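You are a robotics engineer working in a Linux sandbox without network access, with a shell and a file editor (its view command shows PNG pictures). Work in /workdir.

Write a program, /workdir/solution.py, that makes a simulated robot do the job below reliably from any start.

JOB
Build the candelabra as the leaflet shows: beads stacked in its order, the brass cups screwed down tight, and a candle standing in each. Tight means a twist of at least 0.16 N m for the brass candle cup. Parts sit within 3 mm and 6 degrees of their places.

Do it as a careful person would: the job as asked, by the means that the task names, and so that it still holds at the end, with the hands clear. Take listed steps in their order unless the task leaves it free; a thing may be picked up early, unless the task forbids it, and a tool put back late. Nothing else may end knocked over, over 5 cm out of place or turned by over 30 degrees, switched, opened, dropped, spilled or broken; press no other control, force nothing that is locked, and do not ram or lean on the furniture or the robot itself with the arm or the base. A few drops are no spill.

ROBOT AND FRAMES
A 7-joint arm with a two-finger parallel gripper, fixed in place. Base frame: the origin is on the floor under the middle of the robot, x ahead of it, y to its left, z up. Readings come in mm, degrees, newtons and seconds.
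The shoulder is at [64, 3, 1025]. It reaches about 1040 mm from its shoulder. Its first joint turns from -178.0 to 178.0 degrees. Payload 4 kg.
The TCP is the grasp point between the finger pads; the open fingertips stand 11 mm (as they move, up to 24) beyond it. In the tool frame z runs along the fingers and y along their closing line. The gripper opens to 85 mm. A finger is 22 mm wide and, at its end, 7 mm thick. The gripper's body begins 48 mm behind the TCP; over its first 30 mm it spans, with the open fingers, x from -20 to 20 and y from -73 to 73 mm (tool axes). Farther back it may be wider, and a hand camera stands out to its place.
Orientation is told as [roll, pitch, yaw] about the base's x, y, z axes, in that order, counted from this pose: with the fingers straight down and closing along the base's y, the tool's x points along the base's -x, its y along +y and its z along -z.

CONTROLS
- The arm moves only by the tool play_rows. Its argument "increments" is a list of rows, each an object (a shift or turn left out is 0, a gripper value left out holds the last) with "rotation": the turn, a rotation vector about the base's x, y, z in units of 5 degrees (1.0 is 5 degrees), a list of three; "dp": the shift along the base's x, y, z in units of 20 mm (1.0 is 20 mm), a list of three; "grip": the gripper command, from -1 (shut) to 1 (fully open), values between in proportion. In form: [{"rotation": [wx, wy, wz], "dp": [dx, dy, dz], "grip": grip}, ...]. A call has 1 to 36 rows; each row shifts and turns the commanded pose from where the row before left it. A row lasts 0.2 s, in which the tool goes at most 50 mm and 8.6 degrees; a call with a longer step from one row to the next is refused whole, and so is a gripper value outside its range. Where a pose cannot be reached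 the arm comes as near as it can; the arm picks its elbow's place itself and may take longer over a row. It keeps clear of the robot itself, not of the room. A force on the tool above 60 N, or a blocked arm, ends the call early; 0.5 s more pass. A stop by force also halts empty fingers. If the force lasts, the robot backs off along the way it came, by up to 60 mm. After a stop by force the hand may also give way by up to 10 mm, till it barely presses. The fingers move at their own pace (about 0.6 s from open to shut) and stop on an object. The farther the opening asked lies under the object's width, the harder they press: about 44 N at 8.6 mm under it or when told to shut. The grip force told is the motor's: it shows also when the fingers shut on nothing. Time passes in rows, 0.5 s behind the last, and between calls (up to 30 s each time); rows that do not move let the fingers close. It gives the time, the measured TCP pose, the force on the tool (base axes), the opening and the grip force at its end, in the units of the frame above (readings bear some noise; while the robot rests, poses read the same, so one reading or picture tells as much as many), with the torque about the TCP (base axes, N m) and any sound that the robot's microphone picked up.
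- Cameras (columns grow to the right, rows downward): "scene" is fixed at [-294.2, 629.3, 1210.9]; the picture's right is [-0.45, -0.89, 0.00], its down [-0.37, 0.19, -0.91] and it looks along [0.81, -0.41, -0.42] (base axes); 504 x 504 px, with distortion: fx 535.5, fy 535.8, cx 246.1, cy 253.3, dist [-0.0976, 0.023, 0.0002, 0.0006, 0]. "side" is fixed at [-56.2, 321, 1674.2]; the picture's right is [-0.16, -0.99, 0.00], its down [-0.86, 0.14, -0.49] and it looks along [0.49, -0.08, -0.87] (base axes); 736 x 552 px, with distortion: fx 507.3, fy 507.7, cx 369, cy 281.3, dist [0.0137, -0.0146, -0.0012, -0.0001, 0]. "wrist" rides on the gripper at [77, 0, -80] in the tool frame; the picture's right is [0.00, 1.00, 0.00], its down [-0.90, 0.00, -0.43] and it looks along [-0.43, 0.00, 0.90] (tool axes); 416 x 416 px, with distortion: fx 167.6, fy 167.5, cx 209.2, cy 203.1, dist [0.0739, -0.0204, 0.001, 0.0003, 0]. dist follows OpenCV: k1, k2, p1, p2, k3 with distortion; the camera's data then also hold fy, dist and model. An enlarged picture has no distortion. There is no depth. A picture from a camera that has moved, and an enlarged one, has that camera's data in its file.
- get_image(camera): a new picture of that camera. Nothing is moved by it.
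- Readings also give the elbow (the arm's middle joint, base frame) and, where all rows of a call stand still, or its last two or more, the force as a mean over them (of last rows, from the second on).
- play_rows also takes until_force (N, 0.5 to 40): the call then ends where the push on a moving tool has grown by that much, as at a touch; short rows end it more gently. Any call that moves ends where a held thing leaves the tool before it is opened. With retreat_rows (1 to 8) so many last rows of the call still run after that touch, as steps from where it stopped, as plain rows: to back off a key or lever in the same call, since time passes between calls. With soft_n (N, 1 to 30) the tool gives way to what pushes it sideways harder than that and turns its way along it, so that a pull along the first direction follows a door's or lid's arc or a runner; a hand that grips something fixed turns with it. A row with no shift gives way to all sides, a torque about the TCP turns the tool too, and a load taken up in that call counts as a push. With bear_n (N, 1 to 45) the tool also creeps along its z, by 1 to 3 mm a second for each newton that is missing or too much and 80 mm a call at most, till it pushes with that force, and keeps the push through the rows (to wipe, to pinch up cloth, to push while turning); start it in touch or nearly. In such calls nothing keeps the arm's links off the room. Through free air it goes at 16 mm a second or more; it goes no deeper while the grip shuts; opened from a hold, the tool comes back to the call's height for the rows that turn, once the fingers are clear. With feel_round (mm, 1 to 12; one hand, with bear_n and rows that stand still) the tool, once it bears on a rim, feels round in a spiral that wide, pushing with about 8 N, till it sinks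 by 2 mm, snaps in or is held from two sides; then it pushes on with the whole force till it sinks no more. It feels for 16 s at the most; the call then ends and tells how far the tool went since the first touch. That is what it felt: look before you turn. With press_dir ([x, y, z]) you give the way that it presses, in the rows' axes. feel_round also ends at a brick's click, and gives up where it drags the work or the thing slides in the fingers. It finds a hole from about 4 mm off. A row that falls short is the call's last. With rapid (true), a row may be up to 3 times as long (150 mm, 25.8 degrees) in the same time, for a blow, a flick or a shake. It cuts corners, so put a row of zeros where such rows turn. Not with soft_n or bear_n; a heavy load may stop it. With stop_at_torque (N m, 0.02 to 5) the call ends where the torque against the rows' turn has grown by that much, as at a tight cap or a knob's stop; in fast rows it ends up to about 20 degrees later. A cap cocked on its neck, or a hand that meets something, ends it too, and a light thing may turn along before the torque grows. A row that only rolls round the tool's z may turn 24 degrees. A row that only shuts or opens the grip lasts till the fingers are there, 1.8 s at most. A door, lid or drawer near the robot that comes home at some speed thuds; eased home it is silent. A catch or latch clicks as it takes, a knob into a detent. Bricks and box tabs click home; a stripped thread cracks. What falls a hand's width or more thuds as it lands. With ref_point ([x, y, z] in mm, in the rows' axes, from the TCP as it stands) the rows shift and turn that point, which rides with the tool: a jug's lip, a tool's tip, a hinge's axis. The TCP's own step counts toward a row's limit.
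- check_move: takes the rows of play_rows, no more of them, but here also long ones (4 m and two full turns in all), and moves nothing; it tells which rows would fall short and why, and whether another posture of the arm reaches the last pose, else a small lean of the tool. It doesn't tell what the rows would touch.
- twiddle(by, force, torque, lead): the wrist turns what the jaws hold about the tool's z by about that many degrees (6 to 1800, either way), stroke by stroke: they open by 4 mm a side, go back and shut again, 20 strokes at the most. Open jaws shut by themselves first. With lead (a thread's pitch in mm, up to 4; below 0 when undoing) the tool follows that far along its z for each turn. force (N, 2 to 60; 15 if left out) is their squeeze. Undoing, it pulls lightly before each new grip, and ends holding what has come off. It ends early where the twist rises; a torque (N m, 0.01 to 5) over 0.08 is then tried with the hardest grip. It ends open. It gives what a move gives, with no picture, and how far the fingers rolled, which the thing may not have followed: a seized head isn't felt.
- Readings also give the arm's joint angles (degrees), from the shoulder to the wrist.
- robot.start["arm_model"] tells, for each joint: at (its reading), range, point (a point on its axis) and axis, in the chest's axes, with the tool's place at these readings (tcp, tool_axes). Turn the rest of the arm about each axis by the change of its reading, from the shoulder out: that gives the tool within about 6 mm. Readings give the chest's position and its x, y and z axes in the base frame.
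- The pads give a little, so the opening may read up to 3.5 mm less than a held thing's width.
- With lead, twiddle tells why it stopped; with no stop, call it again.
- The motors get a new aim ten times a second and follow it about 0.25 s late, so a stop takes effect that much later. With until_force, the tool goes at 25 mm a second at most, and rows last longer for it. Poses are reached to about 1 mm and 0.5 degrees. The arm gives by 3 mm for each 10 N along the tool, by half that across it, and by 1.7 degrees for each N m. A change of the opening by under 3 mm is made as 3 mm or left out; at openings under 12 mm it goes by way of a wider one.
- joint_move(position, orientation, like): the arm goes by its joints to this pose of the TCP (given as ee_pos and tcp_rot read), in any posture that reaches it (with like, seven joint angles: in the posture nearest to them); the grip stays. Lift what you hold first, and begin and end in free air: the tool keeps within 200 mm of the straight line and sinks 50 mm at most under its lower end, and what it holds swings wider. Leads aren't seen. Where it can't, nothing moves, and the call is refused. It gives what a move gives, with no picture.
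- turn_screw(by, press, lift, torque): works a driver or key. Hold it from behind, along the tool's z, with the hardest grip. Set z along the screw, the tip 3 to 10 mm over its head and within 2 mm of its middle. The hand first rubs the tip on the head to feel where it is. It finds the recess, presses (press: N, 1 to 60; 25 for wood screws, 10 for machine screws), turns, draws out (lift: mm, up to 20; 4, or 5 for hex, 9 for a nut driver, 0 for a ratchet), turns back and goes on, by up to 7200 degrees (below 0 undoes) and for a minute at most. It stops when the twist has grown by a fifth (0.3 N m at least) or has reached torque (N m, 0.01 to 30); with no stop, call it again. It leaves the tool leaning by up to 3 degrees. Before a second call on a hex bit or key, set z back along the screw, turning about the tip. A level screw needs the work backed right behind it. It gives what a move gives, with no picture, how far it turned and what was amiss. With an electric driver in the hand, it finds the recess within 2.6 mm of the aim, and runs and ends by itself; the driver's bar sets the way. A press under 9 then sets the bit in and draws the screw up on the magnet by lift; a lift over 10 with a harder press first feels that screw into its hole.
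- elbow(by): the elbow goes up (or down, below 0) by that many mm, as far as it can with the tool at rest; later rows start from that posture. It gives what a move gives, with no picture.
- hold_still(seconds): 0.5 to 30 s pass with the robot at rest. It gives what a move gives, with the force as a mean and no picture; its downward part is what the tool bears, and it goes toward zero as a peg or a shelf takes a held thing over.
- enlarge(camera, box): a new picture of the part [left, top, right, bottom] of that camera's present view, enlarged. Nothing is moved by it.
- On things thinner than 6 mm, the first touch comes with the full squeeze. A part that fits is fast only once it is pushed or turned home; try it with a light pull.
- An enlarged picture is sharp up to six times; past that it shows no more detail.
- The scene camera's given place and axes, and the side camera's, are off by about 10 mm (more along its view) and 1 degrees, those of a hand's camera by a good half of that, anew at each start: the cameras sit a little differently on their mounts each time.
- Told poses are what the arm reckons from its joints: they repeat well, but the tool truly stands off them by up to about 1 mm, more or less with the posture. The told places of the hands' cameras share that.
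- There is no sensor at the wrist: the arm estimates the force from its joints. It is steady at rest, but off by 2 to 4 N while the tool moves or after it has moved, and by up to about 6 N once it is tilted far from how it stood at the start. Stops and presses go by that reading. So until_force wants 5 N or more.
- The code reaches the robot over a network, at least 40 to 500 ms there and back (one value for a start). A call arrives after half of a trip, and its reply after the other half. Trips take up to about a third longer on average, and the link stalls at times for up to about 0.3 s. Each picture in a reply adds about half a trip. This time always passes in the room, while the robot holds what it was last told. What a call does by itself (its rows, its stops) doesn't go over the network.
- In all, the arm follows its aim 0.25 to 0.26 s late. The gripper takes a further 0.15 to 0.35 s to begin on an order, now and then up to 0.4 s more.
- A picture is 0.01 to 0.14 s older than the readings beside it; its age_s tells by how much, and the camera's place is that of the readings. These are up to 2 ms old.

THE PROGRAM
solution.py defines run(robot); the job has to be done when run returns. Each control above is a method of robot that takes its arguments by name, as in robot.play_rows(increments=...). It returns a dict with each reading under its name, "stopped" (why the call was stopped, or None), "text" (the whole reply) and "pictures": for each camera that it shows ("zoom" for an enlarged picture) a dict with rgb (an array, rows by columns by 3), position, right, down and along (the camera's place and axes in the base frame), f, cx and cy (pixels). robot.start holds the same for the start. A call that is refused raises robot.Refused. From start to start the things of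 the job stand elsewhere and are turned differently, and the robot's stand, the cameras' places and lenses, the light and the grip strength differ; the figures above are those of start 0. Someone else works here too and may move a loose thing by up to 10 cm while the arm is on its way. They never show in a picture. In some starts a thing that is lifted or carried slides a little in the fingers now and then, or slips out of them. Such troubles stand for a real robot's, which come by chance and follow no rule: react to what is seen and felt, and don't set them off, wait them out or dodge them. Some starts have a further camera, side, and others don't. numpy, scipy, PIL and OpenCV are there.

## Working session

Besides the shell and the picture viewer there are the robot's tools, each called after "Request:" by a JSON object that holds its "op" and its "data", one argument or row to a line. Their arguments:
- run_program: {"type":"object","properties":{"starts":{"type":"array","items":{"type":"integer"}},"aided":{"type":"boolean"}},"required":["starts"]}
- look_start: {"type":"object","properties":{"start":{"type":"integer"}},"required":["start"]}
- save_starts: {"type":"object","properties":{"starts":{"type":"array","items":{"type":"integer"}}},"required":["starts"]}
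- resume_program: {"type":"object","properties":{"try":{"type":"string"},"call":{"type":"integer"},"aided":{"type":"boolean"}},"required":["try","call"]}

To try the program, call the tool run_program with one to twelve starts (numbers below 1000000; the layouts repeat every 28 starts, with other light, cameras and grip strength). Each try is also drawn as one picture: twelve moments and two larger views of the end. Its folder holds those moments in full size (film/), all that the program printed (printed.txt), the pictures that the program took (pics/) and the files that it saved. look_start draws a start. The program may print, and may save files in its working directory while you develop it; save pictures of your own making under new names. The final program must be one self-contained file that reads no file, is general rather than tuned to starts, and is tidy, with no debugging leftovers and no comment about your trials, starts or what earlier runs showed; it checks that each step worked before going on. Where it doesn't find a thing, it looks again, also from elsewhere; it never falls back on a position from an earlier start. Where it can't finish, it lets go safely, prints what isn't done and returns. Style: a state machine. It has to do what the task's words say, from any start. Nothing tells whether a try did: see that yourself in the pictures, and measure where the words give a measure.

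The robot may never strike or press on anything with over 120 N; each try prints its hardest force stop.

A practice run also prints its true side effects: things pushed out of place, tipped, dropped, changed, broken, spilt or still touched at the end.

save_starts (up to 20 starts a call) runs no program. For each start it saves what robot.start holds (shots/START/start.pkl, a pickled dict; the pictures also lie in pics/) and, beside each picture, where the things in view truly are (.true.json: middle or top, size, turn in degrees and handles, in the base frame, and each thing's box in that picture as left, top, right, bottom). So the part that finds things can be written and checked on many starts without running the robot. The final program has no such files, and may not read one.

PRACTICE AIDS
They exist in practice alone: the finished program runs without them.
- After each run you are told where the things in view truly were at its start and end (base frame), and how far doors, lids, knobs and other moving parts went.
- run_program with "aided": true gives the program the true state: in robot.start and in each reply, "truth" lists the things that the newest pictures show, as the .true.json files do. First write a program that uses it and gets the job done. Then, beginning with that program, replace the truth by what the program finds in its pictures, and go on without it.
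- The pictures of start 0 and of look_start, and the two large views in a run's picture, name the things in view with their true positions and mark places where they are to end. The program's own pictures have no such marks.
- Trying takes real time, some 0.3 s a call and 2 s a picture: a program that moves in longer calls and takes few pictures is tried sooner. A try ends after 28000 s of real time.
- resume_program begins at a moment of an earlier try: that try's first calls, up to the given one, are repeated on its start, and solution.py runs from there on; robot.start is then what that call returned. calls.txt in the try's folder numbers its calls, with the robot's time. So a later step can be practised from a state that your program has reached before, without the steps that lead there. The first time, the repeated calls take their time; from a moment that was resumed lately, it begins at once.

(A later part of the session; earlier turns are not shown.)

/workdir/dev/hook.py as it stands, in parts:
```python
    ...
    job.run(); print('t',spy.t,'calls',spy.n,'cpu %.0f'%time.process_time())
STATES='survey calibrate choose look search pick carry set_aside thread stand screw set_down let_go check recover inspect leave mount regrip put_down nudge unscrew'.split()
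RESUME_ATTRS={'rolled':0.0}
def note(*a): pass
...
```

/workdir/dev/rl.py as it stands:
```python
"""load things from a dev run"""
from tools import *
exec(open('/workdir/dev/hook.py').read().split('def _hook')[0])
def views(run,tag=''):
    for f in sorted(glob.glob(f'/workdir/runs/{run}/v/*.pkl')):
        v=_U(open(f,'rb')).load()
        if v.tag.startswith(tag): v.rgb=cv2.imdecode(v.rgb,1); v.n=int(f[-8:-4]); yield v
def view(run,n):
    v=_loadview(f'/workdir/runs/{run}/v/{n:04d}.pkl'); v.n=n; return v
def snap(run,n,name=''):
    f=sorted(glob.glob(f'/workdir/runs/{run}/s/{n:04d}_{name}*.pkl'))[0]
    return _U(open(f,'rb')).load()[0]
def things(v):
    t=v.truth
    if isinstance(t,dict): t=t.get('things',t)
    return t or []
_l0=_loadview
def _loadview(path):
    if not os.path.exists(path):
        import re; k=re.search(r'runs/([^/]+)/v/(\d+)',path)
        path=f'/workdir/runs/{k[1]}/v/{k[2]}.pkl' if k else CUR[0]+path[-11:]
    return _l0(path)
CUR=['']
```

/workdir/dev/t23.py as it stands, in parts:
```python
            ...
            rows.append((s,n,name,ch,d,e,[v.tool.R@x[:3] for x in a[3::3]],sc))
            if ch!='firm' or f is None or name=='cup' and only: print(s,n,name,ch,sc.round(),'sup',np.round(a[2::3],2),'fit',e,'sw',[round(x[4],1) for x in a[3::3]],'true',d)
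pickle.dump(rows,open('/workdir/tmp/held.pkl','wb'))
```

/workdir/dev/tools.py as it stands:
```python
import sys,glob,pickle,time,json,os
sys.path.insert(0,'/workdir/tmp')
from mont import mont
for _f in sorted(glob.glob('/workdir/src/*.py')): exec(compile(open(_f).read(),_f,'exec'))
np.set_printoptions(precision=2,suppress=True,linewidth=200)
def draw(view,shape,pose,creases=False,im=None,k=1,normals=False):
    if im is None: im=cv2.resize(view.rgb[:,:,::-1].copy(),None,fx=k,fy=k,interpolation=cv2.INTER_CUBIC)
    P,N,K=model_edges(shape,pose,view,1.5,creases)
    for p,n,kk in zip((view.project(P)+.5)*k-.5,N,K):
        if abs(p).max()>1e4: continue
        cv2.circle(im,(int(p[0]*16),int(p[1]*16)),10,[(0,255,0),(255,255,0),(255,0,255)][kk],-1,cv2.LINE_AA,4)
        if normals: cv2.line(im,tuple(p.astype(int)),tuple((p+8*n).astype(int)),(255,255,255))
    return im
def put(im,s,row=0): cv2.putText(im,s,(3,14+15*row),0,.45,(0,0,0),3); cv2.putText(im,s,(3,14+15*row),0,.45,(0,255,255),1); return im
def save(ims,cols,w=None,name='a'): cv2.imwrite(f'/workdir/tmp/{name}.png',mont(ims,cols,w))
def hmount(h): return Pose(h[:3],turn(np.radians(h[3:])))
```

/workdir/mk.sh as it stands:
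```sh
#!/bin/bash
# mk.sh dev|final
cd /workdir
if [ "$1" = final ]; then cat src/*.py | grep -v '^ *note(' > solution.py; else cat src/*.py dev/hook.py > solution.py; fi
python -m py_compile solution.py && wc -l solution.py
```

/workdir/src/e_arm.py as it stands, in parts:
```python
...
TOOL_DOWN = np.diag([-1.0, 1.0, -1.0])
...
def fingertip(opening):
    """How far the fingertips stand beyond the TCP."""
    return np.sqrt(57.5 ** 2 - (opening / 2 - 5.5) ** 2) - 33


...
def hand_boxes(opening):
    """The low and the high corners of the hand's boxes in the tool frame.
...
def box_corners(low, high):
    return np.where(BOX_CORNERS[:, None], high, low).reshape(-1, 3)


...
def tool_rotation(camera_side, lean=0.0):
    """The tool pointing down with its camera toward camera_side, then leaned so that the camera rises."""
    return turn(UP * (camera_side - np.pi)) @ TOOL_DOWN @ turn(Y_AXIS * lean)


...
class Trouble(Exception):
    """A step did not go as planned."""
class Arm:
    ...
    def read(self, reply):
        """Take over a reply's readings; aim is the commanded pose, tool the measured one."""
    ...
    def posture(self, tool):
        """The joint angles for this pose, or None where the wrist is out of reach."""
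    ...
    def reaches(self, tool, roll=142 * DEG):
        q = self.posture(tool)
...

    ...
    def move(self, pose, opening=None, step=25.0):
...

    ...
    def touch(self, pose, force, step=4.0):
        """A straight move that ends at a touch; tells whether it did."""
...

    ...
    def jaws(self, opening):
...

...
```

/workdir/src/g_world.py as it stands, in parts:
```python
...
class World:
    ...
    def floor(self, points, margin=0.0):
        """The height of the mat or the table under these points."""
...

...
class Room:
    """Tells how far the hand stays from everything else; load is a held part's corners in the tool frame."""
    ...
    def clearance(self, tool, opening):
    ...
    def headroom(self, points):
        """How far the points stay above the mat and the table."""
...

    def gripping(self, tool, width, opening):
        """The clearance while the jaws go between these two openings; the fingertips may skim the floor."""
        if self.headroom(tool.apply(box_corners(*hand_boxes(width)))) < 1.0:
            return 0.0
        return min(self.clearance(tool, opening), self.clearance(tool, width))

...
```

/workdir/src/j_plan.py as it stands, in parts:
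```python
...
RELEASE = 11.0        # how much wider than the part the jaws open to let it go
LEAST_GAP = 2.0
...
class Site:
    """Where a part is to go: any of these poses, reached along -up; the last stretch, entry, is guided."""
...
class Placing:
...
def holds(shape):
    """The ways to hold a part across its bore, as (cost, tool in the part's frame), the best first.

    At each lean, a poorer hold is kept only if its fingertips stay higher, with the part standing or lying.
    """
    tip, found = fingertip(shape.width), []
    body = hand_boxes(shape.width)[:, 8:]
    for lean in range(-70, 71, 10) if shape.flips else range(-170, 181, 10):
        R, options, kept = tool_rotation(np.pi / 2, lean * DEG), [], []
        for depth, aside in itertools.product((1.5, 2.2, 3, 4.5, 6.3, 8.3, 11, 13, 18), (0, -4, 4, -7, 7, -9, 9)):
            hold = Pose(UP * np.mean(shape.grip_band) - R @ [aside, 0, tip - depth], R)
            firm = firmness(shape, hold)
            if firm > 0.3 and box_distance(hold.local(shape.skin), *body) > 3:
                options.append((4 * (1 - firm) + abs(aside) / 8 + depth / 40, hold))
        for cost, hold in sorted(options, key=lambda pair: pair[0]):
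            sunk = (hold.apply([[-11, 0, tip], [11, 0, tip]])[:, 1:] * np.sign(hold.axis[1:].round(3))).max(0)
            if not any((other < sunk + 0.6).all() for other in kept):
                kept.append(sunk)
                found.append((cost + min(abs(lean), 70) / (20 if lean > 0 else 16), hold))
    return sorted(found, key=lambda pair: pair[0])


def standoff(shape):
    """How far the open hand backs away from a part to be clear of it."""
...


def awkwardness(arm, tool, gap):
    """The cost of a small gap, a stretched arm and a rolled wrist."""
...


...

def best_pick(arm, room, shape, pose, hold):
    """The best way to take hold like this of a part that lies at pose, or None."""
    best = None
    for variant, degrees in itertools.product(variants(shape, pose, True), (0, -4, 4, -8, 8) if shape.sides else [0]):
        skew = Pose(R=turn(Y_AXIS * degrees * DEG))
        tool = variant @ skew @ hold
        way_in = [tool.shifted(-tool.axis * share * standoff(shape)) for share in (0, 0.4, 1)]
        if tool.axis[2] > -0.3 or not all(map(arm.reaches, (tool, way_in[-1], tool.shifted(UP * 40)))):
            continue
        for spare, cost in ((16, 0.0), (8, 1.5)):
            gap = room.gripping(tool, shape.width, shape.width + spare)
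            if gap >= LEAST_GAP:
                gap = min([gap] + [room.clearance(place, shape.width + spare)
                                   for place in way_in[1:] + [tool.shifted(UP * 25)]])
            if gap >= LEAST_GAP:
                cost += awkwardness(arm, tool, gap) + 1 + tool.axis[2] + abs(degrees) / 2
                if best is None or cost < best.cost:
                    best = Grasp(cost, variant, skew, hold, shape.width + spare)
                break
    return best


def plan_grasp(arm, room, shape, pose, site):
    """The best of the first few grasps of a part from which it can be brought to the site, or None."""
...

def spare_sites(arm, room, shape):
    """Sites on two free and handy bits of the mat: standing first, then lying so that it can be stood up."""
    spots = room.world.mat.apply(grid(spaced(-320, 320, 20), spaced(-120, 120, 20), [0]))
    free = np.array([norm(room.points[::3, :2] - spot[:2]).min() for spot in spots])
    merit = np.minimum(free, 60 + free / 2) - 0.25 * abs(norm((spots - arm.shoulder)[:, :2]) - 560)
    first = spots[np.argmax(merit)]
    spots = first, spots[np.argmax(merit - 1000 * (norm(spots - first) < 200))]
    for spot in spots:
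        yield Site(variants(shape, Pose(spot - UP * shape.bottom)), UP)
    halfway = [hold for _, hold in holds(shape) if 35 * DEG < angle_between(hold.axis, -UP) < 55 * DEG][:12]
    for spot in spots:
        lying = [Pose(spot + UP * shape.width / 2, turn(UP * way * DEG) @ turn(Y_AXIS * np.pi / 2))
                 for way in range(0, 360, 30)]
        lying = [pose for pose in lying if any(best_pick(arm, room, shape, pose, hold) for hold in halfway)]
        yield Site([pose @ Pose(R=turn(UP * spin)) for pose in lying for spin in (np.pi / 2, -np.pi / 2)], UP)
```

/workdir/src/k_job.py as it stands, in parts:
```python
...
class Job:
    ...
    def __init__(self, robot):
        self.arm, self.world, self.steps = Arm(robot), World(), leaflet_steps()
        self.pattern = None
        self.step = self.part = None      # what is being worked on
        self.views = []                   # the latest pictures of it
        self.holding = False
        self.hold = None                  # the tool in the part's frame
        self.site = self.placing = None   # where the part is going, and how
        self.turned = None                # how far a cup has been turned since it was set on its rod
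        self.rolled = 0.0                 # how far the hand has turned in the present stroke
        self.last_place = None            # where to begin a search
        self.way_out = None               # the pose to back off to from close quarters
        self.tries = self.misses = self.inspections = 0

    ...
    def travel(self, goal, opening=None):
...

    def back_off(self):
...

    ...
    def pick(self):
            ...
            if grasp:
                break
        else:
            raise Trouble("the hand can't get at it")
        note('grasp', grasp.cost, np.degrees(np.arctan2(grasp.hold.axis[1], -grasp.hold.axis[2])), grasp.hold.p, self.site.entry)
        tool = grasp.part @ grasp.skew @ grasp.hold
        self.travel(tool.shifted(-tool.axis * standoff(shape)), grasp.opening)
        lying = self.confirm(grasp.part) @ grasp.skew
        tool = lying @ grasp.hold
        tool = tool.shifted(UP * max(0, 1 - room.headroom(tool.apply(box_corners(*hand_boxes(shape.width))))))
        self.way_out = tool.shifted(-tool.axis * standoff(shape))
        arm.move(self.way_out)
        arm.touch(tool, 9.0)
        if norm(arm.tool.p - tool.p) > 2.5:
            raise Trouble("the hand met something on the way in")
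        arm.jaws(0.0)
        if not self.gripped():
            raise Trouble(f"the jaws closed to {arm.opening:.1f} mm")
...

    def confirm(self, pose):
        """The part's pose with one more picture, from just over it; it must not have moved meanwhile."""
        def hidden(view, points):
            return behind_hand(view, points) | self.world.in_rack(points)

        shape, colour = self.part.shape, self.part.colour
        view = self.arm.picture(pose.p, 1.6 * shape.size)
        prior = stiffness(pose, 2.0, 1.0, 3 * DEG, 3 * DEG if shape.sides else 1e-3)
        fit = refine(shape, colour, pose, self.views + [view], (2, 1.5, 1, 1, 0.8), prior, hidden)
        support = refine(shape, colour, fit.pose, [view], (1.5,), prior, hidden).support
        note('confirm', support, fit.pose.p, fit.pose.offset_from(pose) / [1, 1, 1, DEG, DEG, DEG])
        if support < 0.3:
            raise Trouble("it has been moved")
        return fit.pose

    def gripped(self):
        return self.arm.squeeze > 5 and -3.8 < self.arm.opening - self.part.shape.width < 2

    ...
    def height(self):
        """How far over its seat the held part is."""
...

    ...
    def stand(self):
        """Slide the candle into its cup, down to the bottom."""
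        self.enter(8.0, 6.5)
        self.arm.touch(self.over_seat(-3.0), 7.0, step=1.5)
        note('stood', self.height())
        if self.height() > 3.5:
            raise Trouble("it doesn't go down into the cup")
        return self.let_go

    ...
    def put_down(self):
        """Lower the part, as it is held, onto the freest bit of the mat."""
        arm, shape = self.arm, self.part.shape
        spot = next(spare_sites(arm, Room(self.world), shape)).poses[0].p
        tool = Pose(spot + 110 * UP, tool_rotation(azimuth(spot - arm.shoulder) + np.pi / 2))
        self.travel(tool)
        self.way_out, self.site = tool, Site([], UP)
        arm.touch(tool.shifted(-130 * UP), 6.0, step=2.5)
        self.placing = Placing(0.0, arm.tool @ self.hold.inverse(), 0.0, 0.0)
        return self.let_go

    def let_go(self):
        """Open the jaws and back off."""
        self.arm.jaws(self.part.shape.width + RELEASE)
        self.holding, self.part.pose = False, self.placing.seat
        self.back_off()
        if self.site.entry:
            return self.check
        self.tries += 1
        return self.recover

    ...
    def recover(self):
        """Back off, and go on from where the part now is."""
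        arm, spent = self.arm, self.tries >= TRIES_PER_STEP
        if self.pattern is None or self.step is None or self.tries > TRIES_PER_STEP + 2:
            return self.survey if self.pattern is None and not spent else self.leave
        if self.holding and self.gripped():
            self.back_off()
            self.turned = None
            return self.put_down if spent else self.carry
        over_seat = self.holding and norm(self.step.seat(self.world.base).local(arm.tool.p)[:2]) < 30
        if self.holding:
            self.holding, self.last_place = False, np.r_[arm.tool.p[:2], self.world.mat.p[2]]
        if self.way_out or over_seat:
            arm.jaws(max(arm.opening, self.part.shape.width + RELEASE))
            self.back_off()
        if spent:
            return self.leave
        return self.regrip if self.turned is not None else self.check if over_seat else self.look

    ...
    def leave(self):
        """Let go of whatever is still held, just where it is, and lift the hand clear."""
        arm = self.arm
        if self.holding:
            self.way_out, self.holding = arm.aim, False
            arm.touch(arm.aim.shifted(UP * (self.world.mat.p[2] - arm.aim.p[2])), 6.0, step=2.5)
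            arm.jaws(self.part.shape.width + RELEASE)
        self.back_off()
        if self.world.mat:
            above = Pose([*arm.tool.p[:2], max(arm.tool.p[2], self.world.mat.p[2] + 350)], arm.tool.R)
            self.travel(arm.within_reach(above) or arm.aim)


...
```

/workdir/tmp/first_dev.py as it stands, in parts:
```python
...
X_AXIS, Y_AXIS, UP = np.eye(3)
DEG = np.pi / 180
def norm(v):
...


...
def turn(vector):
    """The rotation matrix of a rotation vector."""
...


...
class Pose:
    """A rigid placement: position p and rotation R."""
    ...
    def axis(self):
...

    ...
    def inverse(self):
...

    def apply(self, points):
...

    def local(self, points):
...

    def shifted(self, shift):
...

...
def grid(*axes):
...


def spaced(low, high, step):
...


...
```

```bash
cd /workdir/dev; sed -i "s/round(x\[4\],1)/round(x[3],1)/" t23.py; python t23.py cup; cat > t28.py <<'E'
from rl import *
from rl import _U
job=snap('021_start23',149,'pick'); arm=job.arm; part=job.part; shape=part.shape
room=job.room(part)
print(part.pose.p,part.pose.R, arm.upper,arm.lower,arm.hand, arm.shoulder)
for p in job.world.parts:
    if p.pose and norm(p.pose.p-part.pose.p)<200: print(p.name,p.pose.p-part.pose.p)
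print(job.world.mat.local(part.pose.p))
for c,h in holds(shape):
    g=best_pick(arm,room,shape,part.pose,h)
    print(round(c,2),round(np.degrees(np.arctan2(h.axis[1],-h.axis[2]))),h.p,g and round(g.cost,2))
E
python t28.py
```

```text
0 324 cup firm [41. 42. 41. 42.] sup [0.69 0.69 0.69 0.68] fit [0.18 0.04 0.18] sw [np.float64(0.2), np.float64(0.2), np.float64(0.2), np.float64(0.3)] true None
0 383 cup firm [58. 57. 57. 57.] sup [0.78 0.78 0.78 0.78] fit [ 0.07 -0.19 -0.24] sw [np.float64(0.2), np.float64(0.0), np.float64(0.0), np.float64(0.0)] true None
0 399 cup slid [30. 40. 40. 41.] sup [0.62 0.66 0.65 0.65] fit [0.08 0.03 1.7 ] sw [np.float64(-0.5), np.float64(-0.7), np.float64(-0.8), np.float64(-1.0)] true None
0 459 cup firm [43. 44. 44. 44.] sup [0.82 0.82 0.83 0.83] fit [ 0.17 -0.07  0.21] sw [np.float64(-0.7), np.float64(-0.7), np.float64(-0.8), np.float64(-1.0)] true None
1 305 cup firm [46. 48. 47. 48.] sup [0.69 0.69 0.68 0.69] fit [ 0.35 -0.33  0.32] sw [np.float64(-0.8), np.float64(-0.8), np.float64(-0.8), np.float64(-1.1)] true None
1 360 cup firm [44. 50. 50. 50.] sup [0.76 0.68 0.72 0.7 ] fit [-0.05 -0.86  0.75] sw [np.float64(-0.6), np.float64(-0.9), np.float64(-0.8), np.float64(-1.1)] true None
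1 450 cup firm [26. 26. 25. 24.] sup [0.91 0.77 0.76 0.76] fit [-0.03 -0.03 -0.09] sw [np.float64(-0.2), np.float64(-0.3), np.float64(-0.0), np.float64(-0.2)] true None
1 467 cup shift [ 9. 13. 18. 19.] sup [0.47 0.51 0.53 0.52] fit [ 1.02  1.75 -0.31] sw [np.float64(0.4), np.float64(-0.4), np.float64(0.1), np.float64(-0.0)] true None
1 485 cup firm [35. 39. 42. 41.] sup [0.64 0.66 0.64 0.62] fit [ 0.14 -0.08  0.42] sw [np.float64(0.0), np.float64(-0.0), np.float64(-0.3), np.float64(-0.4)] true None
3 321 cup firm [42. 45. 44. 33.] sup [0.75 0.74 0.74 0.64] fit [ 0.15 -0.38  0.44] sw [np.float64(-0.4), np.float64(-0.6), np.float64(-0.5), np.float64(-5.5)] true None
3 397 cup firm [34. 34. 36. 36.] sup [0.61 0.62 0.62 0.62] fit [-0.03  0.32 -0.06] sw [np.float64(0.5), np.float64(0.5), np.float64(0.4), np.float64(0.6)] true None
3 451 cup firm [37. 39. 40. 40.] sup [0.75 0.75 0.74 0.74] fit [0.14 0.04 0.26] sw [np.float64(-0.2), np.float64(-0.2), np.float64(-0.2), np.float64(-0.3)] true None
5 314 cup firm [38. 38. 39. 38.] sup [0.67 0.68 0.69 0.68] fit [ 0.36 -0.22  0.17] sw [np.float64(-0.4), np.float64(-0.6), np.float64(-0.5), np.float64(-1.0)] true None
5 401 cup firm [47. 46. 47. 48.] sup [0.76 0.7  0.73 0.73] fit [ 0.28 -0.47  0.34] sw [np.float64(-0.6), np.float64(-1.1), np.float64(-0.8), np.float64(-1.5)] true None
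5 481 cup firm [44. 42. 45. 44.] sup [0.67 0.65 0.69 0.69] fit [ 0.1  -0.41  0.17] sw [np.float64(-0.6), np.float64(-0.7), np.float64(-0.6), np.float64(-1.0)] true None
6 322 cup firm [43. 45. 45. 46.] sup [0.77 0.76 0.76 0.76] fit [ 0.33 -0.12  0.32] sw [np.float64(-0.9), np.float64(-0.9), np.float64(-0.9), np.float64(-1.2)] true None
6 379 cup firm [42. 41. 42. 42.] sup [0.68 0.66 0.68 0.69] fit [ 0.21 -0.27  0.21] sw [np.float64(0.2), np.float64(0.2), np.float64(0.2), np.float64(0.3)] true None
6 454 cup firm [34. 32. 36. 40.] sup [0.85 0.91 0.84 0.86] fit [-0.28  0.24  0.05] sw [np.float64(0.5), np.float64(0.7), np.float64(0.7), np.float64(6.7)] true None
6 471 cup firm [27. 26. 31. 41.] sup [0.61 0.61 0.7  0.97] fit [ 0.17  0.09 -0.12] sw [np.float64(0.1), np.float64(0.2), np.float64(0.3), np.float64(5.5)] true None
6 490 cup firm [40. 40. 40. 40.] sup [0.71 0.71 0.71 0.71] fit [ 0.23 -0.1   0.22] sw [np.float64(-0.2), np.float64(-0.2), np.float64(-0.2), np.float64(-0.2)] true None
10 336 cup slid [27. 38. 42. 43.] sup [0.59 0.64 0.64 0.64] fit [0.06 0.32 1.22] sw [np.float64(-0.3), np.float64(-0.3), np.float64(-0.3), np.float64(-0.4)] true None
10 391 cup slid [32. 38. 37. 32.] sup [0.71 0.84 0.81 0.66] fit [ 0.18 -0.01  1.39] sw [np.float64(-0.5), np.float64(0.0), np.float64(0.1), np.float64(5.6)] true None
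10 408 cup shift [15. 13. 24. 15.] sup [0.35 0.57 0.46 0.59] fit [ 0.94 -0.02  1.66] sw [np.float64(-0.3), np.float64(-1.2), np.float64(-0.7), np.float64(-1.9)] true None
10 429 cup slid [29. 44. 43. 43.] sup [0.58 0.67 0.65 0.65] fit [ 0.07 -0.04  2.17] sw [np.float64(-0.1), np.float64(-0.4), np.float64(-0.4), np.float64(-0.5)] true None
10 484 cup slid [31. 37. 38. 39.] sup [0.56 0.61 0.6  0.61] fit [0.21 0.1  1.41] sw [np.float64(-0.4), np.float64(-0.6), np.float64(-0.6), np.float64(-0.8)] true None
14 299 cup firm [40. 40. 41. 42.] sup [0.62 0.57 0.61 0.6 ] fit [ 0.42 -0.2   0.33] sw [np.float64(-0.8), np.float64(-0.7), np.float64(-0.9), np.float64(-1.1)] true None
14 387 cup firm [30. 29. 34. 34.] sup [0.73 0.73 0.75 0.75] fit [-0.22  0.18  0.23] sw [np.float64(1.3), np.float64(1.1), np.float64(0.3), np.float64(0.9)] true None
14 405 cup firm [41. 44. 44. 44.] sup [0.69 0.69 0.71 0.69] fit [ 0.38 -0.    0.41] sw [np.float64(-0.4), np.float64(-0.4), np.float64(-0.4), np.float64(-0.5)] true None
14 465 cup firm [39. 42. 42. 43.] sup [0.63 0.64 0.64 0.66] fit [0.26 0.05 0.23] sw [np.float64(-0.7), np.float64(-0.7), np.float64(-0.7), np.float64(-1.1)] true None
18 326 cup firm [51. 53. 53. 37.] sup [0.8  0.77 0.79 0.71] fit [ 0.43 -0.1   0.37] sw [np.float64(-0.4), np.float64(-0.5), np.float64(-0.5), np.float64(-5.2)] true None
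18 384 cup swiv [-20. -15.   0.  25.] sup [0.1  0.19 0.5  0.71] fit [-2.53  4.31  1.47] sw [np.float64(0.2), np.float64(0.0), np.float64(0.1), np.float64(22.2)] true None
18 509 cup shift [ 5.  7. 24. 24.] sup [0.5  0.42 0.74 0.73] fit [-1.22 -0.8   1.81] sw [np.float64(-1.4), np.float64(-0.5), np.float64(-0.1), np.float64(0.3)] true None
18 528 cup firm [32. 33. 32. 40.] sup [0.7  0.7  0.72 0.96] fit [-0.14  0.    0.07] sw [np.float64(0.0), np.float64(-0.0), np.float64(0.2), np.float64(4.9)] true None
18 544 cup firm [34. 39. 39. 39.] sup [0.58 0.59 0.59 0.6 ] fit [ 0.3  -0.38  0.64] sw [np.float64(-0.4), np.float64(-0.5), np.float64(-0.5), np.float64(-0.6)] true None
19 394 cup firm [51. 47. 54. 55.] sup [0.87 0.86 0.86 0.86] fit [ 0.2   0.96 -0.03] sw [np.float64(-1.8), np.float64(-1.9), np.float64(-1.5), np.float64(-2.0)] true None
19 435 cup firm [23. 27. 28. 41.] sup [0.51 0.53 0.54 0.73] fit [0.12 0.43 0.02] sw [np.float64(-0.2), np.float64(-0.9), np.float64(-0.7), np.float64(20.2)] true None
19 454 cup firm [30. 31. 33. 39.] sup [0.61 0.62 0.64 0.88] fit [ 0.24 -0.12 -0.05] sw [np.float64(0.2), np.float64(0.2), np.float64(-0.1), np.float64(-4.6)] true None
24 304 cup firm [32. 33. 33. 29.] sup [0.64 0.66 0.65 0.6 ] fit [ 0.33 -0.05  0.23] sw [np.float64(-0.7), np.float64(-0.7), np.float64(-0.6), np.float64(-4.1)] true None
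24 374 cup firm [38. 37. 39. 38.] sup [0.66 0.66 0.67 0.66] fit [ 0.23 -0.12  0.15] sw [np.float64(0.0), np.float64(0.0), np.float64(0.0), np.float64(0.1)] true None
24 433 cup firm [28. 25. 31. 31.] sup [0.56 0.55 0.59 0.58] fit [ 0.41 -0.22  0.38] sw [np.float64(0.2), np.float64(0.2), np.float64(0.2), np.float64(0.3)] true None
[323.12 132.47 755.03] [[-0.   -0.73  0.69]
 [ 0.02  0.69  0.73]
 [-1.    0.01  0.01]] 420.7822596070324 314.41606193068446 309.50008077543373 [  60.     0.  1024.6]
yellow cube [0. 0. 0.]
candle [175.28 -12.58  50.01]
candle [134.84  25.01  49.25]
candle [93.75 63.35 49.72]
[  28.44 -195.      6.13]
0.45 0 [0.   0.   5.71] None
0.57 0 [ 0.    0.   10.71] None
0.85 0 [ 0.    0.   12.71] None
0.95 10 [ 0.   -0.99  5.62] None
1.05 10 [ 0.   -1.86 10.55] None
1.07 -10 [-0.    0.99  5.62] None
1.17 -10 [-0.    1.86 10.55] None
1.22 0 [ 0.    0.   15.41] None
1.32 10 [ 0.   -2.21 12.52] None
1.45 -10 [-0.    2.21 12.52] None
1.45 10 [ 0.   -4.93  4.93] None
1.45 20 [ 0.   -1.95  5.37] None
1.48 20 [ 0.   -3.66 10.06] None
1.5 0 [ 0.    0.   17.41] None
1.55 10 [ 0.   -5.8   9.85] None
1.57 -10 [-0.    4.93  4.93] None
1.67 -10 [-0.    5.8   9.85] None
1.7 -20 [-0.    1.95  5.37] None
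1.7 10 [ 0.   -2.68 15.18] None
1.73 -20 [-0.    3.66 10.06] None
1.75 0 [ 0.    0.   19.21] None
1.75 20 [ 0.   -4.35 11.94] None
1.82 10 [ 0.   -6.15 11.82] None
1.83 -10 [-0.    2.68 15.18] None
1.89 30 [ 0.   -5.35  9.27] None
1.95 -10 [-0.    6.15 11.82] None
1.95 0 [ 0.    0.   20.71] None
1.99 10 [ 0.   -3.02 17.15] None
2.0 -20 [-0.    4.35 11.94] None
2.05 20 [ 0.   -5.71  4.  ] None
2.06 0 [ 0.    0.   21.51] None
2.08 20 [ 0.   -7.42  8.7 ] None
2.11 -10 [-0.    3.02 17.15] None
2.13 30 [ 0.   -6.35 11.01] None
2.16 20 [ 0.   -5.27 14.48] None
2.16 0 [ 0.    0.   22.21] None
2.2 10 [ 0.   -6.62 14.48] None
2.24 10 [ 0.   -3.34 18.92] None
2.27 -30 [-0.    5.35  9.27] None
2.3 -20 [-0.    5.71  4.  ] None
2.33 -20 [-0.    7.42  8.7 ] None
2.33 -10 [-0.    6.62 14.48] None
2.35 20 [ 0.   -8.11 10.58] None
2.36 -10 [-0.    3.34 18.92] None
2.38 40 [ 0.   -6.88  8.2 ] None
2.41 -20 [-0.    5.27 14.48] None
2.43 10 [ 0.   -7.89  4.41] None
2.45 10 [ 0.  -3.6 20.4] None
2.45 20 [ 0.   -5.95 16.36] None
2.48 40 [ 0.   -8.17  9.74] None
2.49 10 [ 0.   -6.96 16.45] None
2.5 -30 [-0.    6.35 11.01] None
2.53 10 [ 0.   -8.75  9.33] None
2.56 -10 [-0.    7.89  4.41] None
2.56 10 [ 0.   -3.74 21.18] None
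2.57 30 [ 0.   -7.7  13.35] None
2.58 -10 [-0.   3.6 20.4] None
2.6 -20 [-0.    8.11 10.58] None
2.61 -10 [-0.    6.96 16.45] None
2.65 -10 [-0.    8.75  9.33] None
2.66 10 [ 0.   -3.86 21.87] None
2.69 -10 [-0.    3.74 21.18] None
2.7 -20 [-0.    5.95 16.36] None
2.72 20 [ 0.   -6.57 18.05] None
2.74 10 [ 0.   -7.27 18.22] None
2.75 20 [ 0.   -9.03 13.11] None
2.79 -10 [-0.    3.86 21.87] None
2.81 10 [ 0.  -9.1 11.3] None
2.85 30 [ 0.   -8.82  7.27] None
2.86 -10 [-0.    7.27 18.22] None
2.88 -40 [-0.    6.88  8.2 ] None
2.89 30 [ 0.   -8.7  15.08] None
2.93 -10 [-0.   9.1 11.3] None
2.94 -30 [-0.    7.7  13.35] None
2.94 20 [ 0.   -7.08 19.46] None
2.95 40 [ 0.   -9.91 11.8 ] None
2.95 10 [ 0.   -7.54 19.7 ] None
2.97 -20 [-0.    6.57 18.05] None
2.98 -40 [-0.    8.17  9.74] None
3.0 -20 [-0.    9.03 13.11] None
3.05 20 [ 0.   -9.71 14.99] None
3.06 10 [ 0.   -7.67 20.49] None
3.06 20 [ 0.   -7.36 20.21] None
3.08 -10 [-0.    7.54 19.7 ] None
3.08 30 [ 0.   -9.82  9.01] None
3.12 50 [ 0.   -9.74  8.17] None
3.16 10 [-0.    0.08 22.57] None
3.16 10 [ 0.   -7.8  21.18] None
3.17 20 [ 0.   -7.6  20.87] None
3.19 10 [ 0.   -9.57 13.96] None
3.19 30 [ 0.   -9.6  16.64] None
3.19 -10 [-0.    7.67 20.49] None
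3.19 -20 [-0.    7.08 19.46] None
3.22 -30 [-0.    8.82  7.27] None
3.27 -30 [-0.    8.7  15.08] None
3.29 -10 [-0.    7.8  21.18] None
3.29 -10 [ 0.   -0.08 22.57] None
3.3 -20 [-0.    9.71 14.99] None
3.31 -10 [-0.    9.57 13.96] None
3.31 -20 [-0.    7.36 20.21] None
3.32 20 [  0.   -10.33  16.68] None
3.32 40 [  0.   -11.19  13.34] None
3.34 50 [  0.   -11.8    9.91] None
3.42 -20 [-0.    7.6  20.87] None
3.43 30 [  0.   -10.35  17.94] None
3.45 -40 [-0.    9.91 11.8 ] None
3.45 -30 [-0.    9.82  9.01] None
3.47 10 [ 0.   -9.92 15.93] None
3.5 40 [ 0.   -6.84 14.38] None
3.52 30 [  0.   -11.17  11.35] None
3.54 20 [  0.   -10.84  18.09] None
3.56 -30 [-0.    9.6  16.64] None
3.56 20 [ 0.   -3.6  21.58] None
3.56 30 [  0.   -10.75  18.63] None
3.57 -20 [-0.   10.33 16.68] None
3.59 -10 [-0.    9.92 15.93] None
3.66 20 [  0.   -11.12  18.84] None
3.66 40 [  0.   -12.35  14.72] None
3.67 20 [ 0.   -3.84 22.24] None
3.68 30 [  0.   -11.1   19.23] None
3.72 10 [  0.   -10.23  17.7 ] None
3.75 -50 [-0.    9.74  8.17] None
3.76 20 [  0.   -11.35  19.5 ] None
3.79 -20 [-0.   10.84 18.09] None
3.79 40 [ 0.   -8.13 15.91] None
3.8 50 [  0.   -13.34  11.19] None
3.81 -30 [-0.   10.35 17.94] None
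3.81 -20 [-0.    3.6  21.58] None
3.82 -40 [-0.   11.19 13.34] None
3.85 -10 [-0.   10.23 17.7 ] None
3.85 30 [  0.   -12.17  13.08] None
3.9 -30 [-0.   11.17 11.35] None
3.91 60 [  0.   -13.35   7.7 ] None
3.91 -20 [-0.   11.12 18.84] None
3.92 -20 [-0.    3.84 22.24] None
3.93 10 [  0.   -10.49  19.18] None
3.93 30 [ 0.   -6.89 19.94] None
3.94 -30 [-0.   10.75 18.63] None
3.94 40 [  0.   -13.31  15.86] None
3.97 -50 [-0.   11.8   9.91] None
4.0 -40 [-0.    6.84 14.38] None
4.01 -20 [-0.   11.35 19.5 ] None
4.03 10 [  0.   -10.63  19.97] None
4.04 20 [ 0.   -1.02 23.26] None
4.05 -30 [-0.   11.1  19.23] None
4.06 -10 [-0.   10.49 19.18] None
4.06 30 [ 0.   -7.29 20.63] None
4.09 40 [  0.   -13.83  16.48] None
4.12 10 [  0.   -10.75  20.66] None
4.13 40 [ 0.   -9.28 17.29] None
4.14 30 [  0.   -13.07  14.64] None
4.16 50 [  0.   -10.77  14.25] None
4.16 -10 [-0.   10.63 19.97] None
4.16 -40 [-0.   12.35 14.72] None
4.18 30 [ 0.   -7.64 21.23] None
4.18 10 [-0.    5.01 23.44] None
4.19 60 [  0.   -15.08   8.7 ] None
4.21 50 [  0.   -14.72  12.35] None
4.22 -30 [-0.   12.17 13.08] None
4.25 -10 [-0.   10.75 20.66] None
4.29 -20 [-0.    1.02 23.26] None
4.29 -40 [-0.    8.13 15.91] None
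4.31 -30 [-0.    6.89 19.94] None
4.31 -10 [ 0.   -5.01 23.44] None
4.39 30 [  0.   -13.82  15.94] None
4.42 40 [  0.   -10.25  18.44] None
4.42 20 [-0.    0.86 23.95] None
4.43 -50 [-0.   13.34 11.19] None
4.44 -30 [-0.    7.29 20.63] None
4.44 30 [ 0.   -4.69 22.13] None
4.44 -40 [-0.   13.31 15.86] None
4.49 20 [  0.   -12.53  13.97] None
4.52 -30 [-0.   13.07 14.64] None
4.52 30 [  0.   -14.22  16.63] None
4.54 50 [  0.   -12.14  15.41] None
4.55 40 [ 0.   -6.99 19.22] None
4.55 -30 [-0.    7.64 21.23] None
4.55 30 [ 0.   -5.04 22.73] None
4.56 50 [  0.   -15.86  13.31] None
4.57 40 [  0.   -10.76  19.05] None
4.59 -40 [-0.   13.83 16.48] None
4.62 70 [  0.   -16.36   5.95] None
4.63 -40 [-0.    9.28 17.29] None
4.63 30 [  0.   -14.57  17.23] None
4.66 -60 [-0.   13.35  7.7 ] None
4.67 -20 [ 0.   -0.86 23.95] None
4.73 60 [  0.   -16.64   9.6 ] None
4.74 50 [  0.   -16.48  13.83] None
4.74 -20 [-0.   12.53 13.97] None
4.76 20 [  0.   -13.15  15.66] None
4.76 60 [  0.   -13.08  12.17] None
4.76 -30 [-0.   13.82 15.94] None
4.78 -50 [-0.   10.77 14.25] None
4.79 40 [ 0.   -7.95 20.36] None
4.81 -30 [-0.    4.69 22.13] None
4.84 30 [ 0.   -3.31 23.73] None
4.84 -50 [-0.   14.72 12.35] None
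4.88 50 [  0.   -13.29  16.38] None
4.88 60 [  0.   -14.64  13.07] None
4.89 -30 [-0.   14.22 16.63] None
4.92 -40 [-0.   10.25 18.44] None
4.93 40 [  0.   -15.41  12.14] None
4.93 -30 [-0.    5.04 22.73] None
4.94 -60 [-0.   15.08  8.7 ] None
4.94 40 [ 0.   -8.46 20.98] None
5.01 -30 [-0.   14.57 17.23] None
5.01 -20 [-0.   13.15 15.66] None
5.02 70 [  0.   -18.05   6.57] None
5.05 -40 [-0.    6.99 19.22] None
5.07 -40 [-0.   10.76 19.05] None
5.07 50 [  0.   -13.91  16.89] None
5.11 50 [  0.   -10.22  17.71] None
5.17 -50 [-0.   12.14 15.41] None
5.18 60 [  0.   -17.94  10.35] None
5.18 -50 [-0.   15.86 13.31] None
5.21 40 [  0.   -16.38  13.29] None
5.21 -30 [-0.    3.31 23.73] None
5.24 40 [ 0.   -6.93 22.26] None
5.26 50 [  0.   -11.37  18.67] None
5.29 -40 [-0.    7.95 20.36] None
5.33 60 [  0.   -15.94  13.82] None
5.33 70 [  0.   -16.68  10.33] None
5.37 -50 [-0.   16.48 13.83] None
5.42 60 [  0.   -18.63  10.75] None
5.43 -40 [-0.   15.41 12.14] None
5.44 -40 [-0.    8.46 20.98] None
5.44 50 [  0.   -11.98  19.19] None
5.48 -60 [-0.   16.64  9.6 ] None
5.5 -70 [-0.   16.36  5.95] None
5.51 -50 [-0.   13.29 16.38] None
5.51 -60 [-0.   13.08 12.17] None
5.53 50 [  0.   -17.29   9.28] None
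5.57 60 [  0.   -16.63  14.22] None
5.63 60 [  0.   -19.23  11.1 ] None
5.63 -60 [-0.   14.64 13.07] None
5.66 60 [  0.   -13.14  15.67] None
5.69 -50 [-0.   13.91 16.89] None
5.7 70 [  0.   -19.46   7.08] None
5.71 -40 [-0.   16.38 13.29] None
5.73 70 [  0.   -18.09  10.84] None
5.73 60 [  0.   -14.44  16.42] None
5.74 50 [  0.   -10.69  20.72] None
5.74 -50 [-0.   10.22 17.71] None
5.74 -40 [-0.    6.93 22.26] None
5.78 60 [  0.   -17.23  14.57] None
5.87 50 [  0.   -18.44  10.25] None
5.88 -50 [-0.   11.37 18.67] None
5.9 -70 [-0.   18.05  6.57] None
5.93 -60 [-0.   17.94 10.35] None
5.95 60 [  0.   -15.13  16.82] None
6.06 70 [  0.   -20.21   7.36] None
6.07 -50 [-0.   11.98 19.19] None
6.08 -60 [-0.   15.94 13.82] None
6.09 70 [  0.   -18.84  11.12] None
6.15 -50 [-0.   17.29  9.28] None
6.16 60 [  0.   -15.73  17.17] None
6.17 -60 [-0.   18.63 10.75] None
6.18 70 [  0.   -15.66  13.15] None
6.21 -70 [-0.   16.68 10.33] None
6.25 60 [  0.   -13.44  18.15] None
6.25 70 [  0.   -17.07  13.66] None
6.27 60 [  0.   -14.13  18.55] None
6.32 -60 [-0.   16.63 14.22] None
6.36 -50 [-0.   10.69 20.72] None
6.38 -60 [-0.   19.23 11.1 ] None
6.4 70 [  0.   -19.5   11.35] None
6.41 -60 [-0.   13.14 15.67] None
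6.41 60 [  0.   -14.73  18.9 ] None
6.47 70 [  0.   -17.82  13.93] None
6.48 -60 [-0.   14.44 16.42] None
6.5 -50 [-0.   18.44 10.25] None
6.53 -60 [-0.   17.23 14.57] None
6.57 -70 [-0.   19.46  7.08] None
6.6 -70 [-0.   18.09 10.84] None
6.7 -60 [-0.   15.13 16.82] None
6.75 70 [  0.   -16.38  15.54] None
6.77 70 [  0.   -18.48  14.17] None
6.85 70 [  0.   -17.13  15.81] None
6.91 -60 [-0.   15.73 17.17] None
6.93 -70 [-0.   20.21  7.36] None
6.96 -70 [-0.   18.84 11.12] None
7.0 -60 [-0.   13.44 18.15] None
7.02 -60 [-0.   14.13 18.55] None
7.04 70 [  0.   -17.79  16.05] None
7.06 -70 [-0.   15.66 13.15] None
7.13 -70 [-0.   17.07 13.66] None
7.16 -60 [-0.   14.73 18.9 ] None
7.28 -70 [-0.   19.5  11.35] None
7.35 -70 [-0.   17.82 13.93] None
7.63 -70 [-0.   16.38 15.54] None
7.65 -70 [-0.   18.48 14.17] None
7.72 -70 [-0.   17.13 15.81] None
7.92 -70 [-0.   17.79 16.05] None
```

```bash
cd /workdir; python - <<'E'
p='src/j_plan.py'; s=open(p).read()
s=s.replace("range(-70, 71, 10) if shape.flips","range(-80, 91, 10) if shape.flips")
s=s.replace('''def spare_sites(arm, room, shape):
    """Sites on two free and handy bits of the mat: standing first, then lying so that it can be stood up."""
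    spots = room.world.mat.apply(grid(spaced(-320, 320, 20), spaced(-120, 120, 20), [0]))
    free = np.array([norm(room.points[::3, :2] - spot[:2]).min() for spot in spots])
    merit = np.minimum(free, 60 + free / 2) - 0.25 * abs(norm((spots - arm.shoulder)[:, :2]) - 560)
    first = spots[np.argmax(merit)]
    spots = first, spots[np.argmax(merit - 1000 * (norm(spots - first) < 200))]
    for spot in spots:
''','''def rough_grasp(arm, room, shape, pose):
    """The tool pose and the opening for taking a part across whatever side the jaws can get at."""
    corners, options = pose.apply(shape.corners), []
    for way, lean, depth in itertools.product(range(0, 360, 10), range(-60, 61, 10), (8, 3)):
        R = tool_rotation(way * DEG, lean * DEG)
        across = (corners - pose.p) @ R[:, 1]
        width, left, right = (np.ptp(corners @ turn(UP * off * DEG) @ R[:, 1]) for off in (0, -5, 5))
        width = np.ceil(width)
        if width > 65:
            continue
        tool = Pose(pose.p + R @ [0, (across.min() + across.max()) / 2, depth - fingertip(width)], R)
        tool = room.off_the_floor(tool, width, 1.5)
        if tool.local(pose.p)[2] < fingertip(width) and abs(tool.local(pose.p)[0]) < 10:
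            gap = approach(arm, room, shape, tool, width, width + 12)
            if gap >= LEAST_GAP:
                cost = awkwardness(arm, tool, gap) + width / 10 + abs(left - right) + abs(lean) / 30 - depth / 10
                options.append((cost, tool, width + 12))
    if not options:
        raise Trouble("the hand can't get at it")
    return min(options, key=lambda option: option[0])[1:]


def spare_spots(arm, room):
    """Two free and handy points on the mat."""
    spots = room.world.mat.apply(grid(spaced(-320, 320, 20), spaced(-120, 120, 20), [0]))
    free = np.array([norm(room.points[::3, :2] - spot[:2]).min() for spot in spots])
    merit = np.minimum(free, 60 + free / 2) - 0.25 * abs(norm((spots - arm.shoulder)[:, :2]) - 560)
    first = spots[np.argmax(merit)]
    return first, spots[np.argmax(merit - 1000 * (norm(spots - first) < 200))]


def spare_sites(arm, room, shape):
    """Sites on the spare spots: standing first, then lying so that the part can be stood up."""
    spots = spare_spots(arm, room)
    for spot in spots:
''')
s=s.replace('''def best_pick(arm, room, shape, pose, hold):''','''def approach(arm, room, shape, tool, width, opening):
    """The least clearance on the way in to a grasp, in the grasp and on lifting; 0 if it is out of reach."""
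    way_in = [tool.shifted(-tool.axis * share * standoff(shape)) for share in (0.4, 1)]
    if tool.axis[2] > -0.3 or not all(map(arm.reaches, (tool, way_in[-1], tool.shifted(UP * 40)))):
        return 0.0
    gap = room.gripping(tool, width, opening)
    if gap < LEAST_GAP:
        return gap
    return min([gap] + [room.clearance(place, opening) for place in way_in + [tool.shifted(UP * 25)]])


def best_pick(arm, room, shape, pose, hold):''')
s=s.replace('''        way_in = [tool.shifted(-tool.axis * share * standoff(shape)) for share in (0, 0.4, 1)]
        if tool.axis[2] > -0.3 or not all(map(arm.reaches, (tool, way_in[-1], tool.shifted(UP * 40)))):
            continue
        for spare, cost in ((16, 0.0), (8, 1.5)):
            gap = room.gripping(tool, shape.width, shape.width + spare)
            if gap >= LEAST_GAP:
                gap = min([gap] + [room.clearance(place, shape.width + spare)
                                   for place in way_in[1:] + [tool.shifted(UP * 25)]])
            if gap >= LEAST_GAP:
''','''        for spare, cost in ((16, 0.0), (8, 1.5)):
            gap = approach(arm, room, shape, tool, shape.width, shape.width + spare)
            if gap >= LEAST_GAP:
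''')
open(p,'w').write(s)

p='src/g_world.py'; s=open(p).read()
s=s.replace('''    def gripping(self, tool, width, opening):
        """The clearance while the jaws go between these two openings; the fingertips may skim the floor."""
        if self.headroom(tool.apply(box_corners(*hand_boxes(width)))) < 1.0:
''','''    def off_the_floor(self, tool, opening, gap):
        """The pose, raised if need be so that the hand stays gap above the floor."""
        return tool.shifted(UP * max(0, gap - self.headroom(tool.apply(box_corners(*hand_boxes(opening))))))

    def gripping(self, tool, width, opening):
        """The clearance while the jaws go between these two openings; the fingertips may skim the floor."""
        if self.headroom(tool.apply(box_corners(*hand_boxes(width)))) < 1.0:
''')
open(p,'w').write(s)
E
cd dev; grep -n "can't get at" ../runs/021_start19/log.txt | head -3;  grep -n "^--- pick" ../runs/021_start19/log.txt | tail -4
cat > t28.py <<'E'
from rl import *
from rl import _U
for run,n in [('021_start23',149),('021_start15',59)]+[('021_start19',int(f.split('/')[-1][:4])) for f in sorted(glob.glob('../runs/021_start19/s/*pick*'))[-1:]]:
    job=snap(run,n,'pick'); arm=job.arm; part=job.part; shape=part.shape
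    room=job.room(part); t=time.time()
    print(run,n,part.name,part.pose.p,part.pose.axis,job.world.base.local(part.pose.p))
    for i,site in enumerate(itertools.chain([job.step.site(job.world.base)],spare_sites(arm,room,shape))):
        g=plan_grasp(arm,room,shape,part.pose,site)
        print(i,g and (g.cost,np.degrees(np.arctan2(g.hold.axis[1],-g.hold.axis[2]))),round(time.time()-t,1))
    try:
        tool,op=rough_grasp(arm,room,shape,part.pose); print('rough',tool.p,tool.axis,tool.R[:,1],op,arm.posture(tool)/DEG,time.time()-t)
    except Trouble as e: print(e,time.time()-t)
E
python t28.py
```

```text
1010:!!! the hand can't get at it
1022:!!! the hand can't get at it
1034:!!! the hand can't get at it
1021:--- pick cup on the short rod (call 510, t 926.8)
1033:--- pick cup on the short rod (call 514, t 941.3)
1045:--- pick cup on the short rod (call 518, t 955.2)
1057:--- pick cup on the short rod (call 522, t 969.2)
021_start23 149 yellow cube [323.12 132.47 755.03] [0.69 0.73 0.01] [ -8.54 293.17 -25.28]
0 None 2.0
1 None 4.3
2 None 6.6
3 (np.float64(8.076271150220702), np.float64(80.0)) 9.3
4 (np.float64(8.079788779659566), np.float64(80.0)) 12.1
rough [323.12 132.47 774.8 ] [ 0.  0. -1.] [ 0.17 -0.98  0.  ] 51.0 [ 26.72  30.33   0.   134.53  -0.    15.14 -16.72] 12.858290433883667
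021_start15 59 teal cone [998.61 -30.45 756.17] [ 0.59  0.54 -0.6 ] [493.28  -4.15 -24.95]
0 None 0.5
1 None 1.3
2 None 2.2
3 None 3.3
4 None 4.4
rough [988.44 -35.5  765.31] [ 0.75  0.13 -0.64] [ 0.17 -0.98  0.  ] 55.0 [ -6.3   80.04   0.    35.05 -38.49  20.2   47.37] 4.494842290878296
021_start19 522 cup [676.03 532.14 753.47] [-0.91 -0.42  0.01] [-131.32  -79.41  -13.42]
0 None 1.4
1 None 2.9
2 None 4.3
3 None 6.0
4 None 7.7
the hand can't get at it 8.163635969161987
```

```bash
cd /workdir; python - <<'E'
p='src/j_plan.py'; s=open(p).read()
s=s.replace("width / 10 + abs(left - right) + abs(lean) / 30 - depth / 10","width / 4 + abs(left - right) + abs(lean) / 30 - depth / 10")
s=s.replace('''def spare_sites(arm, room, shape):''','''def spare_drop(arm, room, load, opening):
    """The tool pose that sets a held load on a spare spot, leaning as it does now if that is handy."""
    spot, options = spare_spots(arm, room)[0], []
    for (cost, leaning), way in itertools.product(((0, arm.aim.R), (2, TOOL_DOWN)), range(0, 360, 30)):
        R = turn(UP * way * DEG) @ leaning
        tool = Pose(spot - UP * (load @ R[2]).min(), R)
        if arm.reaches(tool) and arm.reaches(tool.shifted(UP * 60)):
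            options.append((cost + awkwardness(arm, tool, room.clearance(tool.shifted(UP * 8), opening)), tool))
    if not options:
        raise Trouble("there is no place to put it down")
    return min(options, key=lambda option: option[0])[1]


def spare_sites(arm, room, shape):''')
open(p,'w').write(s)

p='src/k_job.py'; s=open(p).read()
s=s.replace('''        self.hold = None                  # the tool in the part's frame
''','''        self.hold = None                  # the tool in the part's frame
        self.width = 0.0                  # of the part between the pads
''')
s=s.replace('''        else:
            raise Trouble("the hand can't get at it")
        note('grasp\'''','''        else:
            return self.haul
        note('grasp\'''')
a=s.index("        tool = lying @ grasp.hold\n"); b=s.index("    def confirm(self, pose):")
s=s[:a]+'''        self.close_at(room.off_the_floor(lying @ grasp.hold, shape.width, 1.0))
        self.width = shape.width
        self.lift(Pose((lying.inverse() @ arm.tool).p * [0, 1, 1], grasp.hold.R))
        return self.carry

    def haul(self):
        """Take a part that can't be held properly where it lies in any way at all, to move it to a spare spot."""
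        arm, part = self.arm, self.part
        tool, opening = rough_grasp(arm, self.room(part), part.shape, part.pose)
        self.travel(tool.shifted(-tool.axis * standoff(part.shape)), opening)
        shift = self.confirm(part.pose).p - part.pose.p
        self.close_at(tool.shifted(shift * [1, 1, 0]))
        self.width = max(arm.opening + 1, 12.0)
        self.lift(part.pose.inverse() @ tool)
        return self.put_down

    def close_at(self, tool):
        """Go in to this pose along the fingers, and shut the jaws."""
        arm = self.arm
        self.way_out = tool.shifted(-tool.axis * standoff(self.part.shape))
        arm.move(self.way_out)
        arm.touch(tool, 9.0)
        if norm(arm.tool.p - tool.p) > 2.5:
            raise Trouble("the hand met something on the way in")
        arm.jaws(0.0)

    def lift(self, hold):
        """Lift the part, which the jaws now hold like this, off the table or off its rod."""
        arm, part, place = self.arm, self.part, self.step.site(self.world.base)
        if not self.gripped():
            raise Trouble(f"the jaws closed to {arm.opening:.1f} mm")
        on_rod = norm(place.poses[0].local(part.pose.p)[:2]) < 5
        self.holding, self.hold, part.pose, self.way_out = True, hold, None, None
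        arm.move(arm.aim.shifted(place.up * (place.entry + 10) if on_rod else UP * 35), step=12.0)

'''+s[b:]
s=s.replace("-3.8 < self.arm.opening - self.part.shape.width < 2","-3.8 < self.arm.opening - self.width < 2")
a=s.index("        arm, shape = self.arm, self.part.shape\n        spot = next("); b=s.index("        self.placing = Placing(0.0, arm.tool @")
s=s[:a]+'''        arm = self.arm
        tool = spare_drop(arm, Room(self.world), self.hold.local(self.part.shape.corners), self.width + RELEASE)
        self.travel(tool.shifted(UP * 60))
        self.way_out, self.site = arm.aim, Site([], UP)
        arm.touch(tool.shifted(UP * -15), 6.0, step=2.5)
'''+s[b:]
s=s.replace('''        self.arm.jaws(self.part.shape.width + RELEASE)
        self.holding, self.part.pose = False, self.placing.seat
        self.back_off()''','''        self.arm.jaws(self.width + RELEASE)
        self.holding, self.part.pose = False, self.placing.seat
        self.back_off()''')
s=s.replace("            return self.put_down if spent else self.carry","            return self.put_down if spent or self.width != self.part.shape.width else self.carry")
s=s.replace('''            arm.jaws(self.part.shape.width + RELEASE)
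        self.back_off()
        if self.world.mat:''','''            arm.jaws(self.width + RELEASE)
        self.back_off()
        if self.world.mat:''')
s=s.replace('''        note('stood', self.height())
        if self.height() > 3.5:
            raise Trouble("it doesn't go down into the cup")
''','''        note('stood', self.height())
''')
open(p,'w').write(s)
E
sed -i "s/nudge unscrew/haul/; s/RESUME_ATTRS={'rolled':0.0}/RESUME_ATTRS={'rolled':0.0,'width':0.0}/" dev/hook.py; ./mk.sh dev; grep -n "stood" runs/021_start*/log.txt runs/027*/log.txt | awk '{print $1,$NF}' | tr '\n' ';'; grep -n "where it was" runs/021_start10/log.txt
```

```text
2164 solution.py
runs/021_start0/log.txt:976: 0.71;runs/021_start0/log.txt:1019: 0.34;runs/021_start0/log.txt:1062: 1.3;runs/021_start1/log.txt:1006: 1.59;runs/021_start1/log.txt:1049: 0.48;runs/021_start1/log.txt:1091: 0.39;runs/021_start10/log.txt:1014: -0.44;runs/021_start10/log.txt:1062: 7.13;runs/021_start10/log.txt:1081: 7.13;runs/021_start10/log.txt:1100: 7.19;runs/021_start10/log.txt:1119: 6.84;runs/021_start10/log.txt:1138: 6.88;runs/021_start10/log.txt:1157: 7.08;runs/021_start10/log.txt:1193: 10.35;runs/021_start10/log.txt:1212: 7.09;runs/021_start10/log.txt:1231: 6.31;runs/021_start10/log.txt:1272: 2.82;runs/021_start10/log.txt:1314: -0.64;runs/021_start14/log.txt:970: 0.31;runs/021_start14/log.txt:1013: 0.57;runs/021_start14/log.txt:1056: -0.11;runs/021_start18/log.txt:1091: -0.78;runs/021_start18/log.txt:1134: 0.12;runs/021_start18/log.txt:1177: -0.43;runs/021_start24/log.txt:904: 0.91;runs/021_start24/log.txt:947: 1.48;runs/021_start24/log.txt:989: 1.21;runs/021_start3/log.txt:956: 0.0;runs/021_start3/log.txt:999: -0.13;runs/021_start3/log.txt:1042: -0.01;runs/021_start5/log.txt:1022: 0.87;runs/021_start5/log.txt:1065: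 0.47;runs/021_start5/log.txt:1108: 0.9;runs/021_start6/log.txt:1098: 1.21;runs/021_start6/log.txt:1141: 1.67;runs/021_start6/log.txt:1184: 0.85;runs/027_start19/log.txt:971: 0.61;runs/027_start19/log.txt:1016: 0.54;runs/027_start19/log.txt:1059: -0.84;496:!!! it isn't where it was
519:!!! it isn't where it was
```

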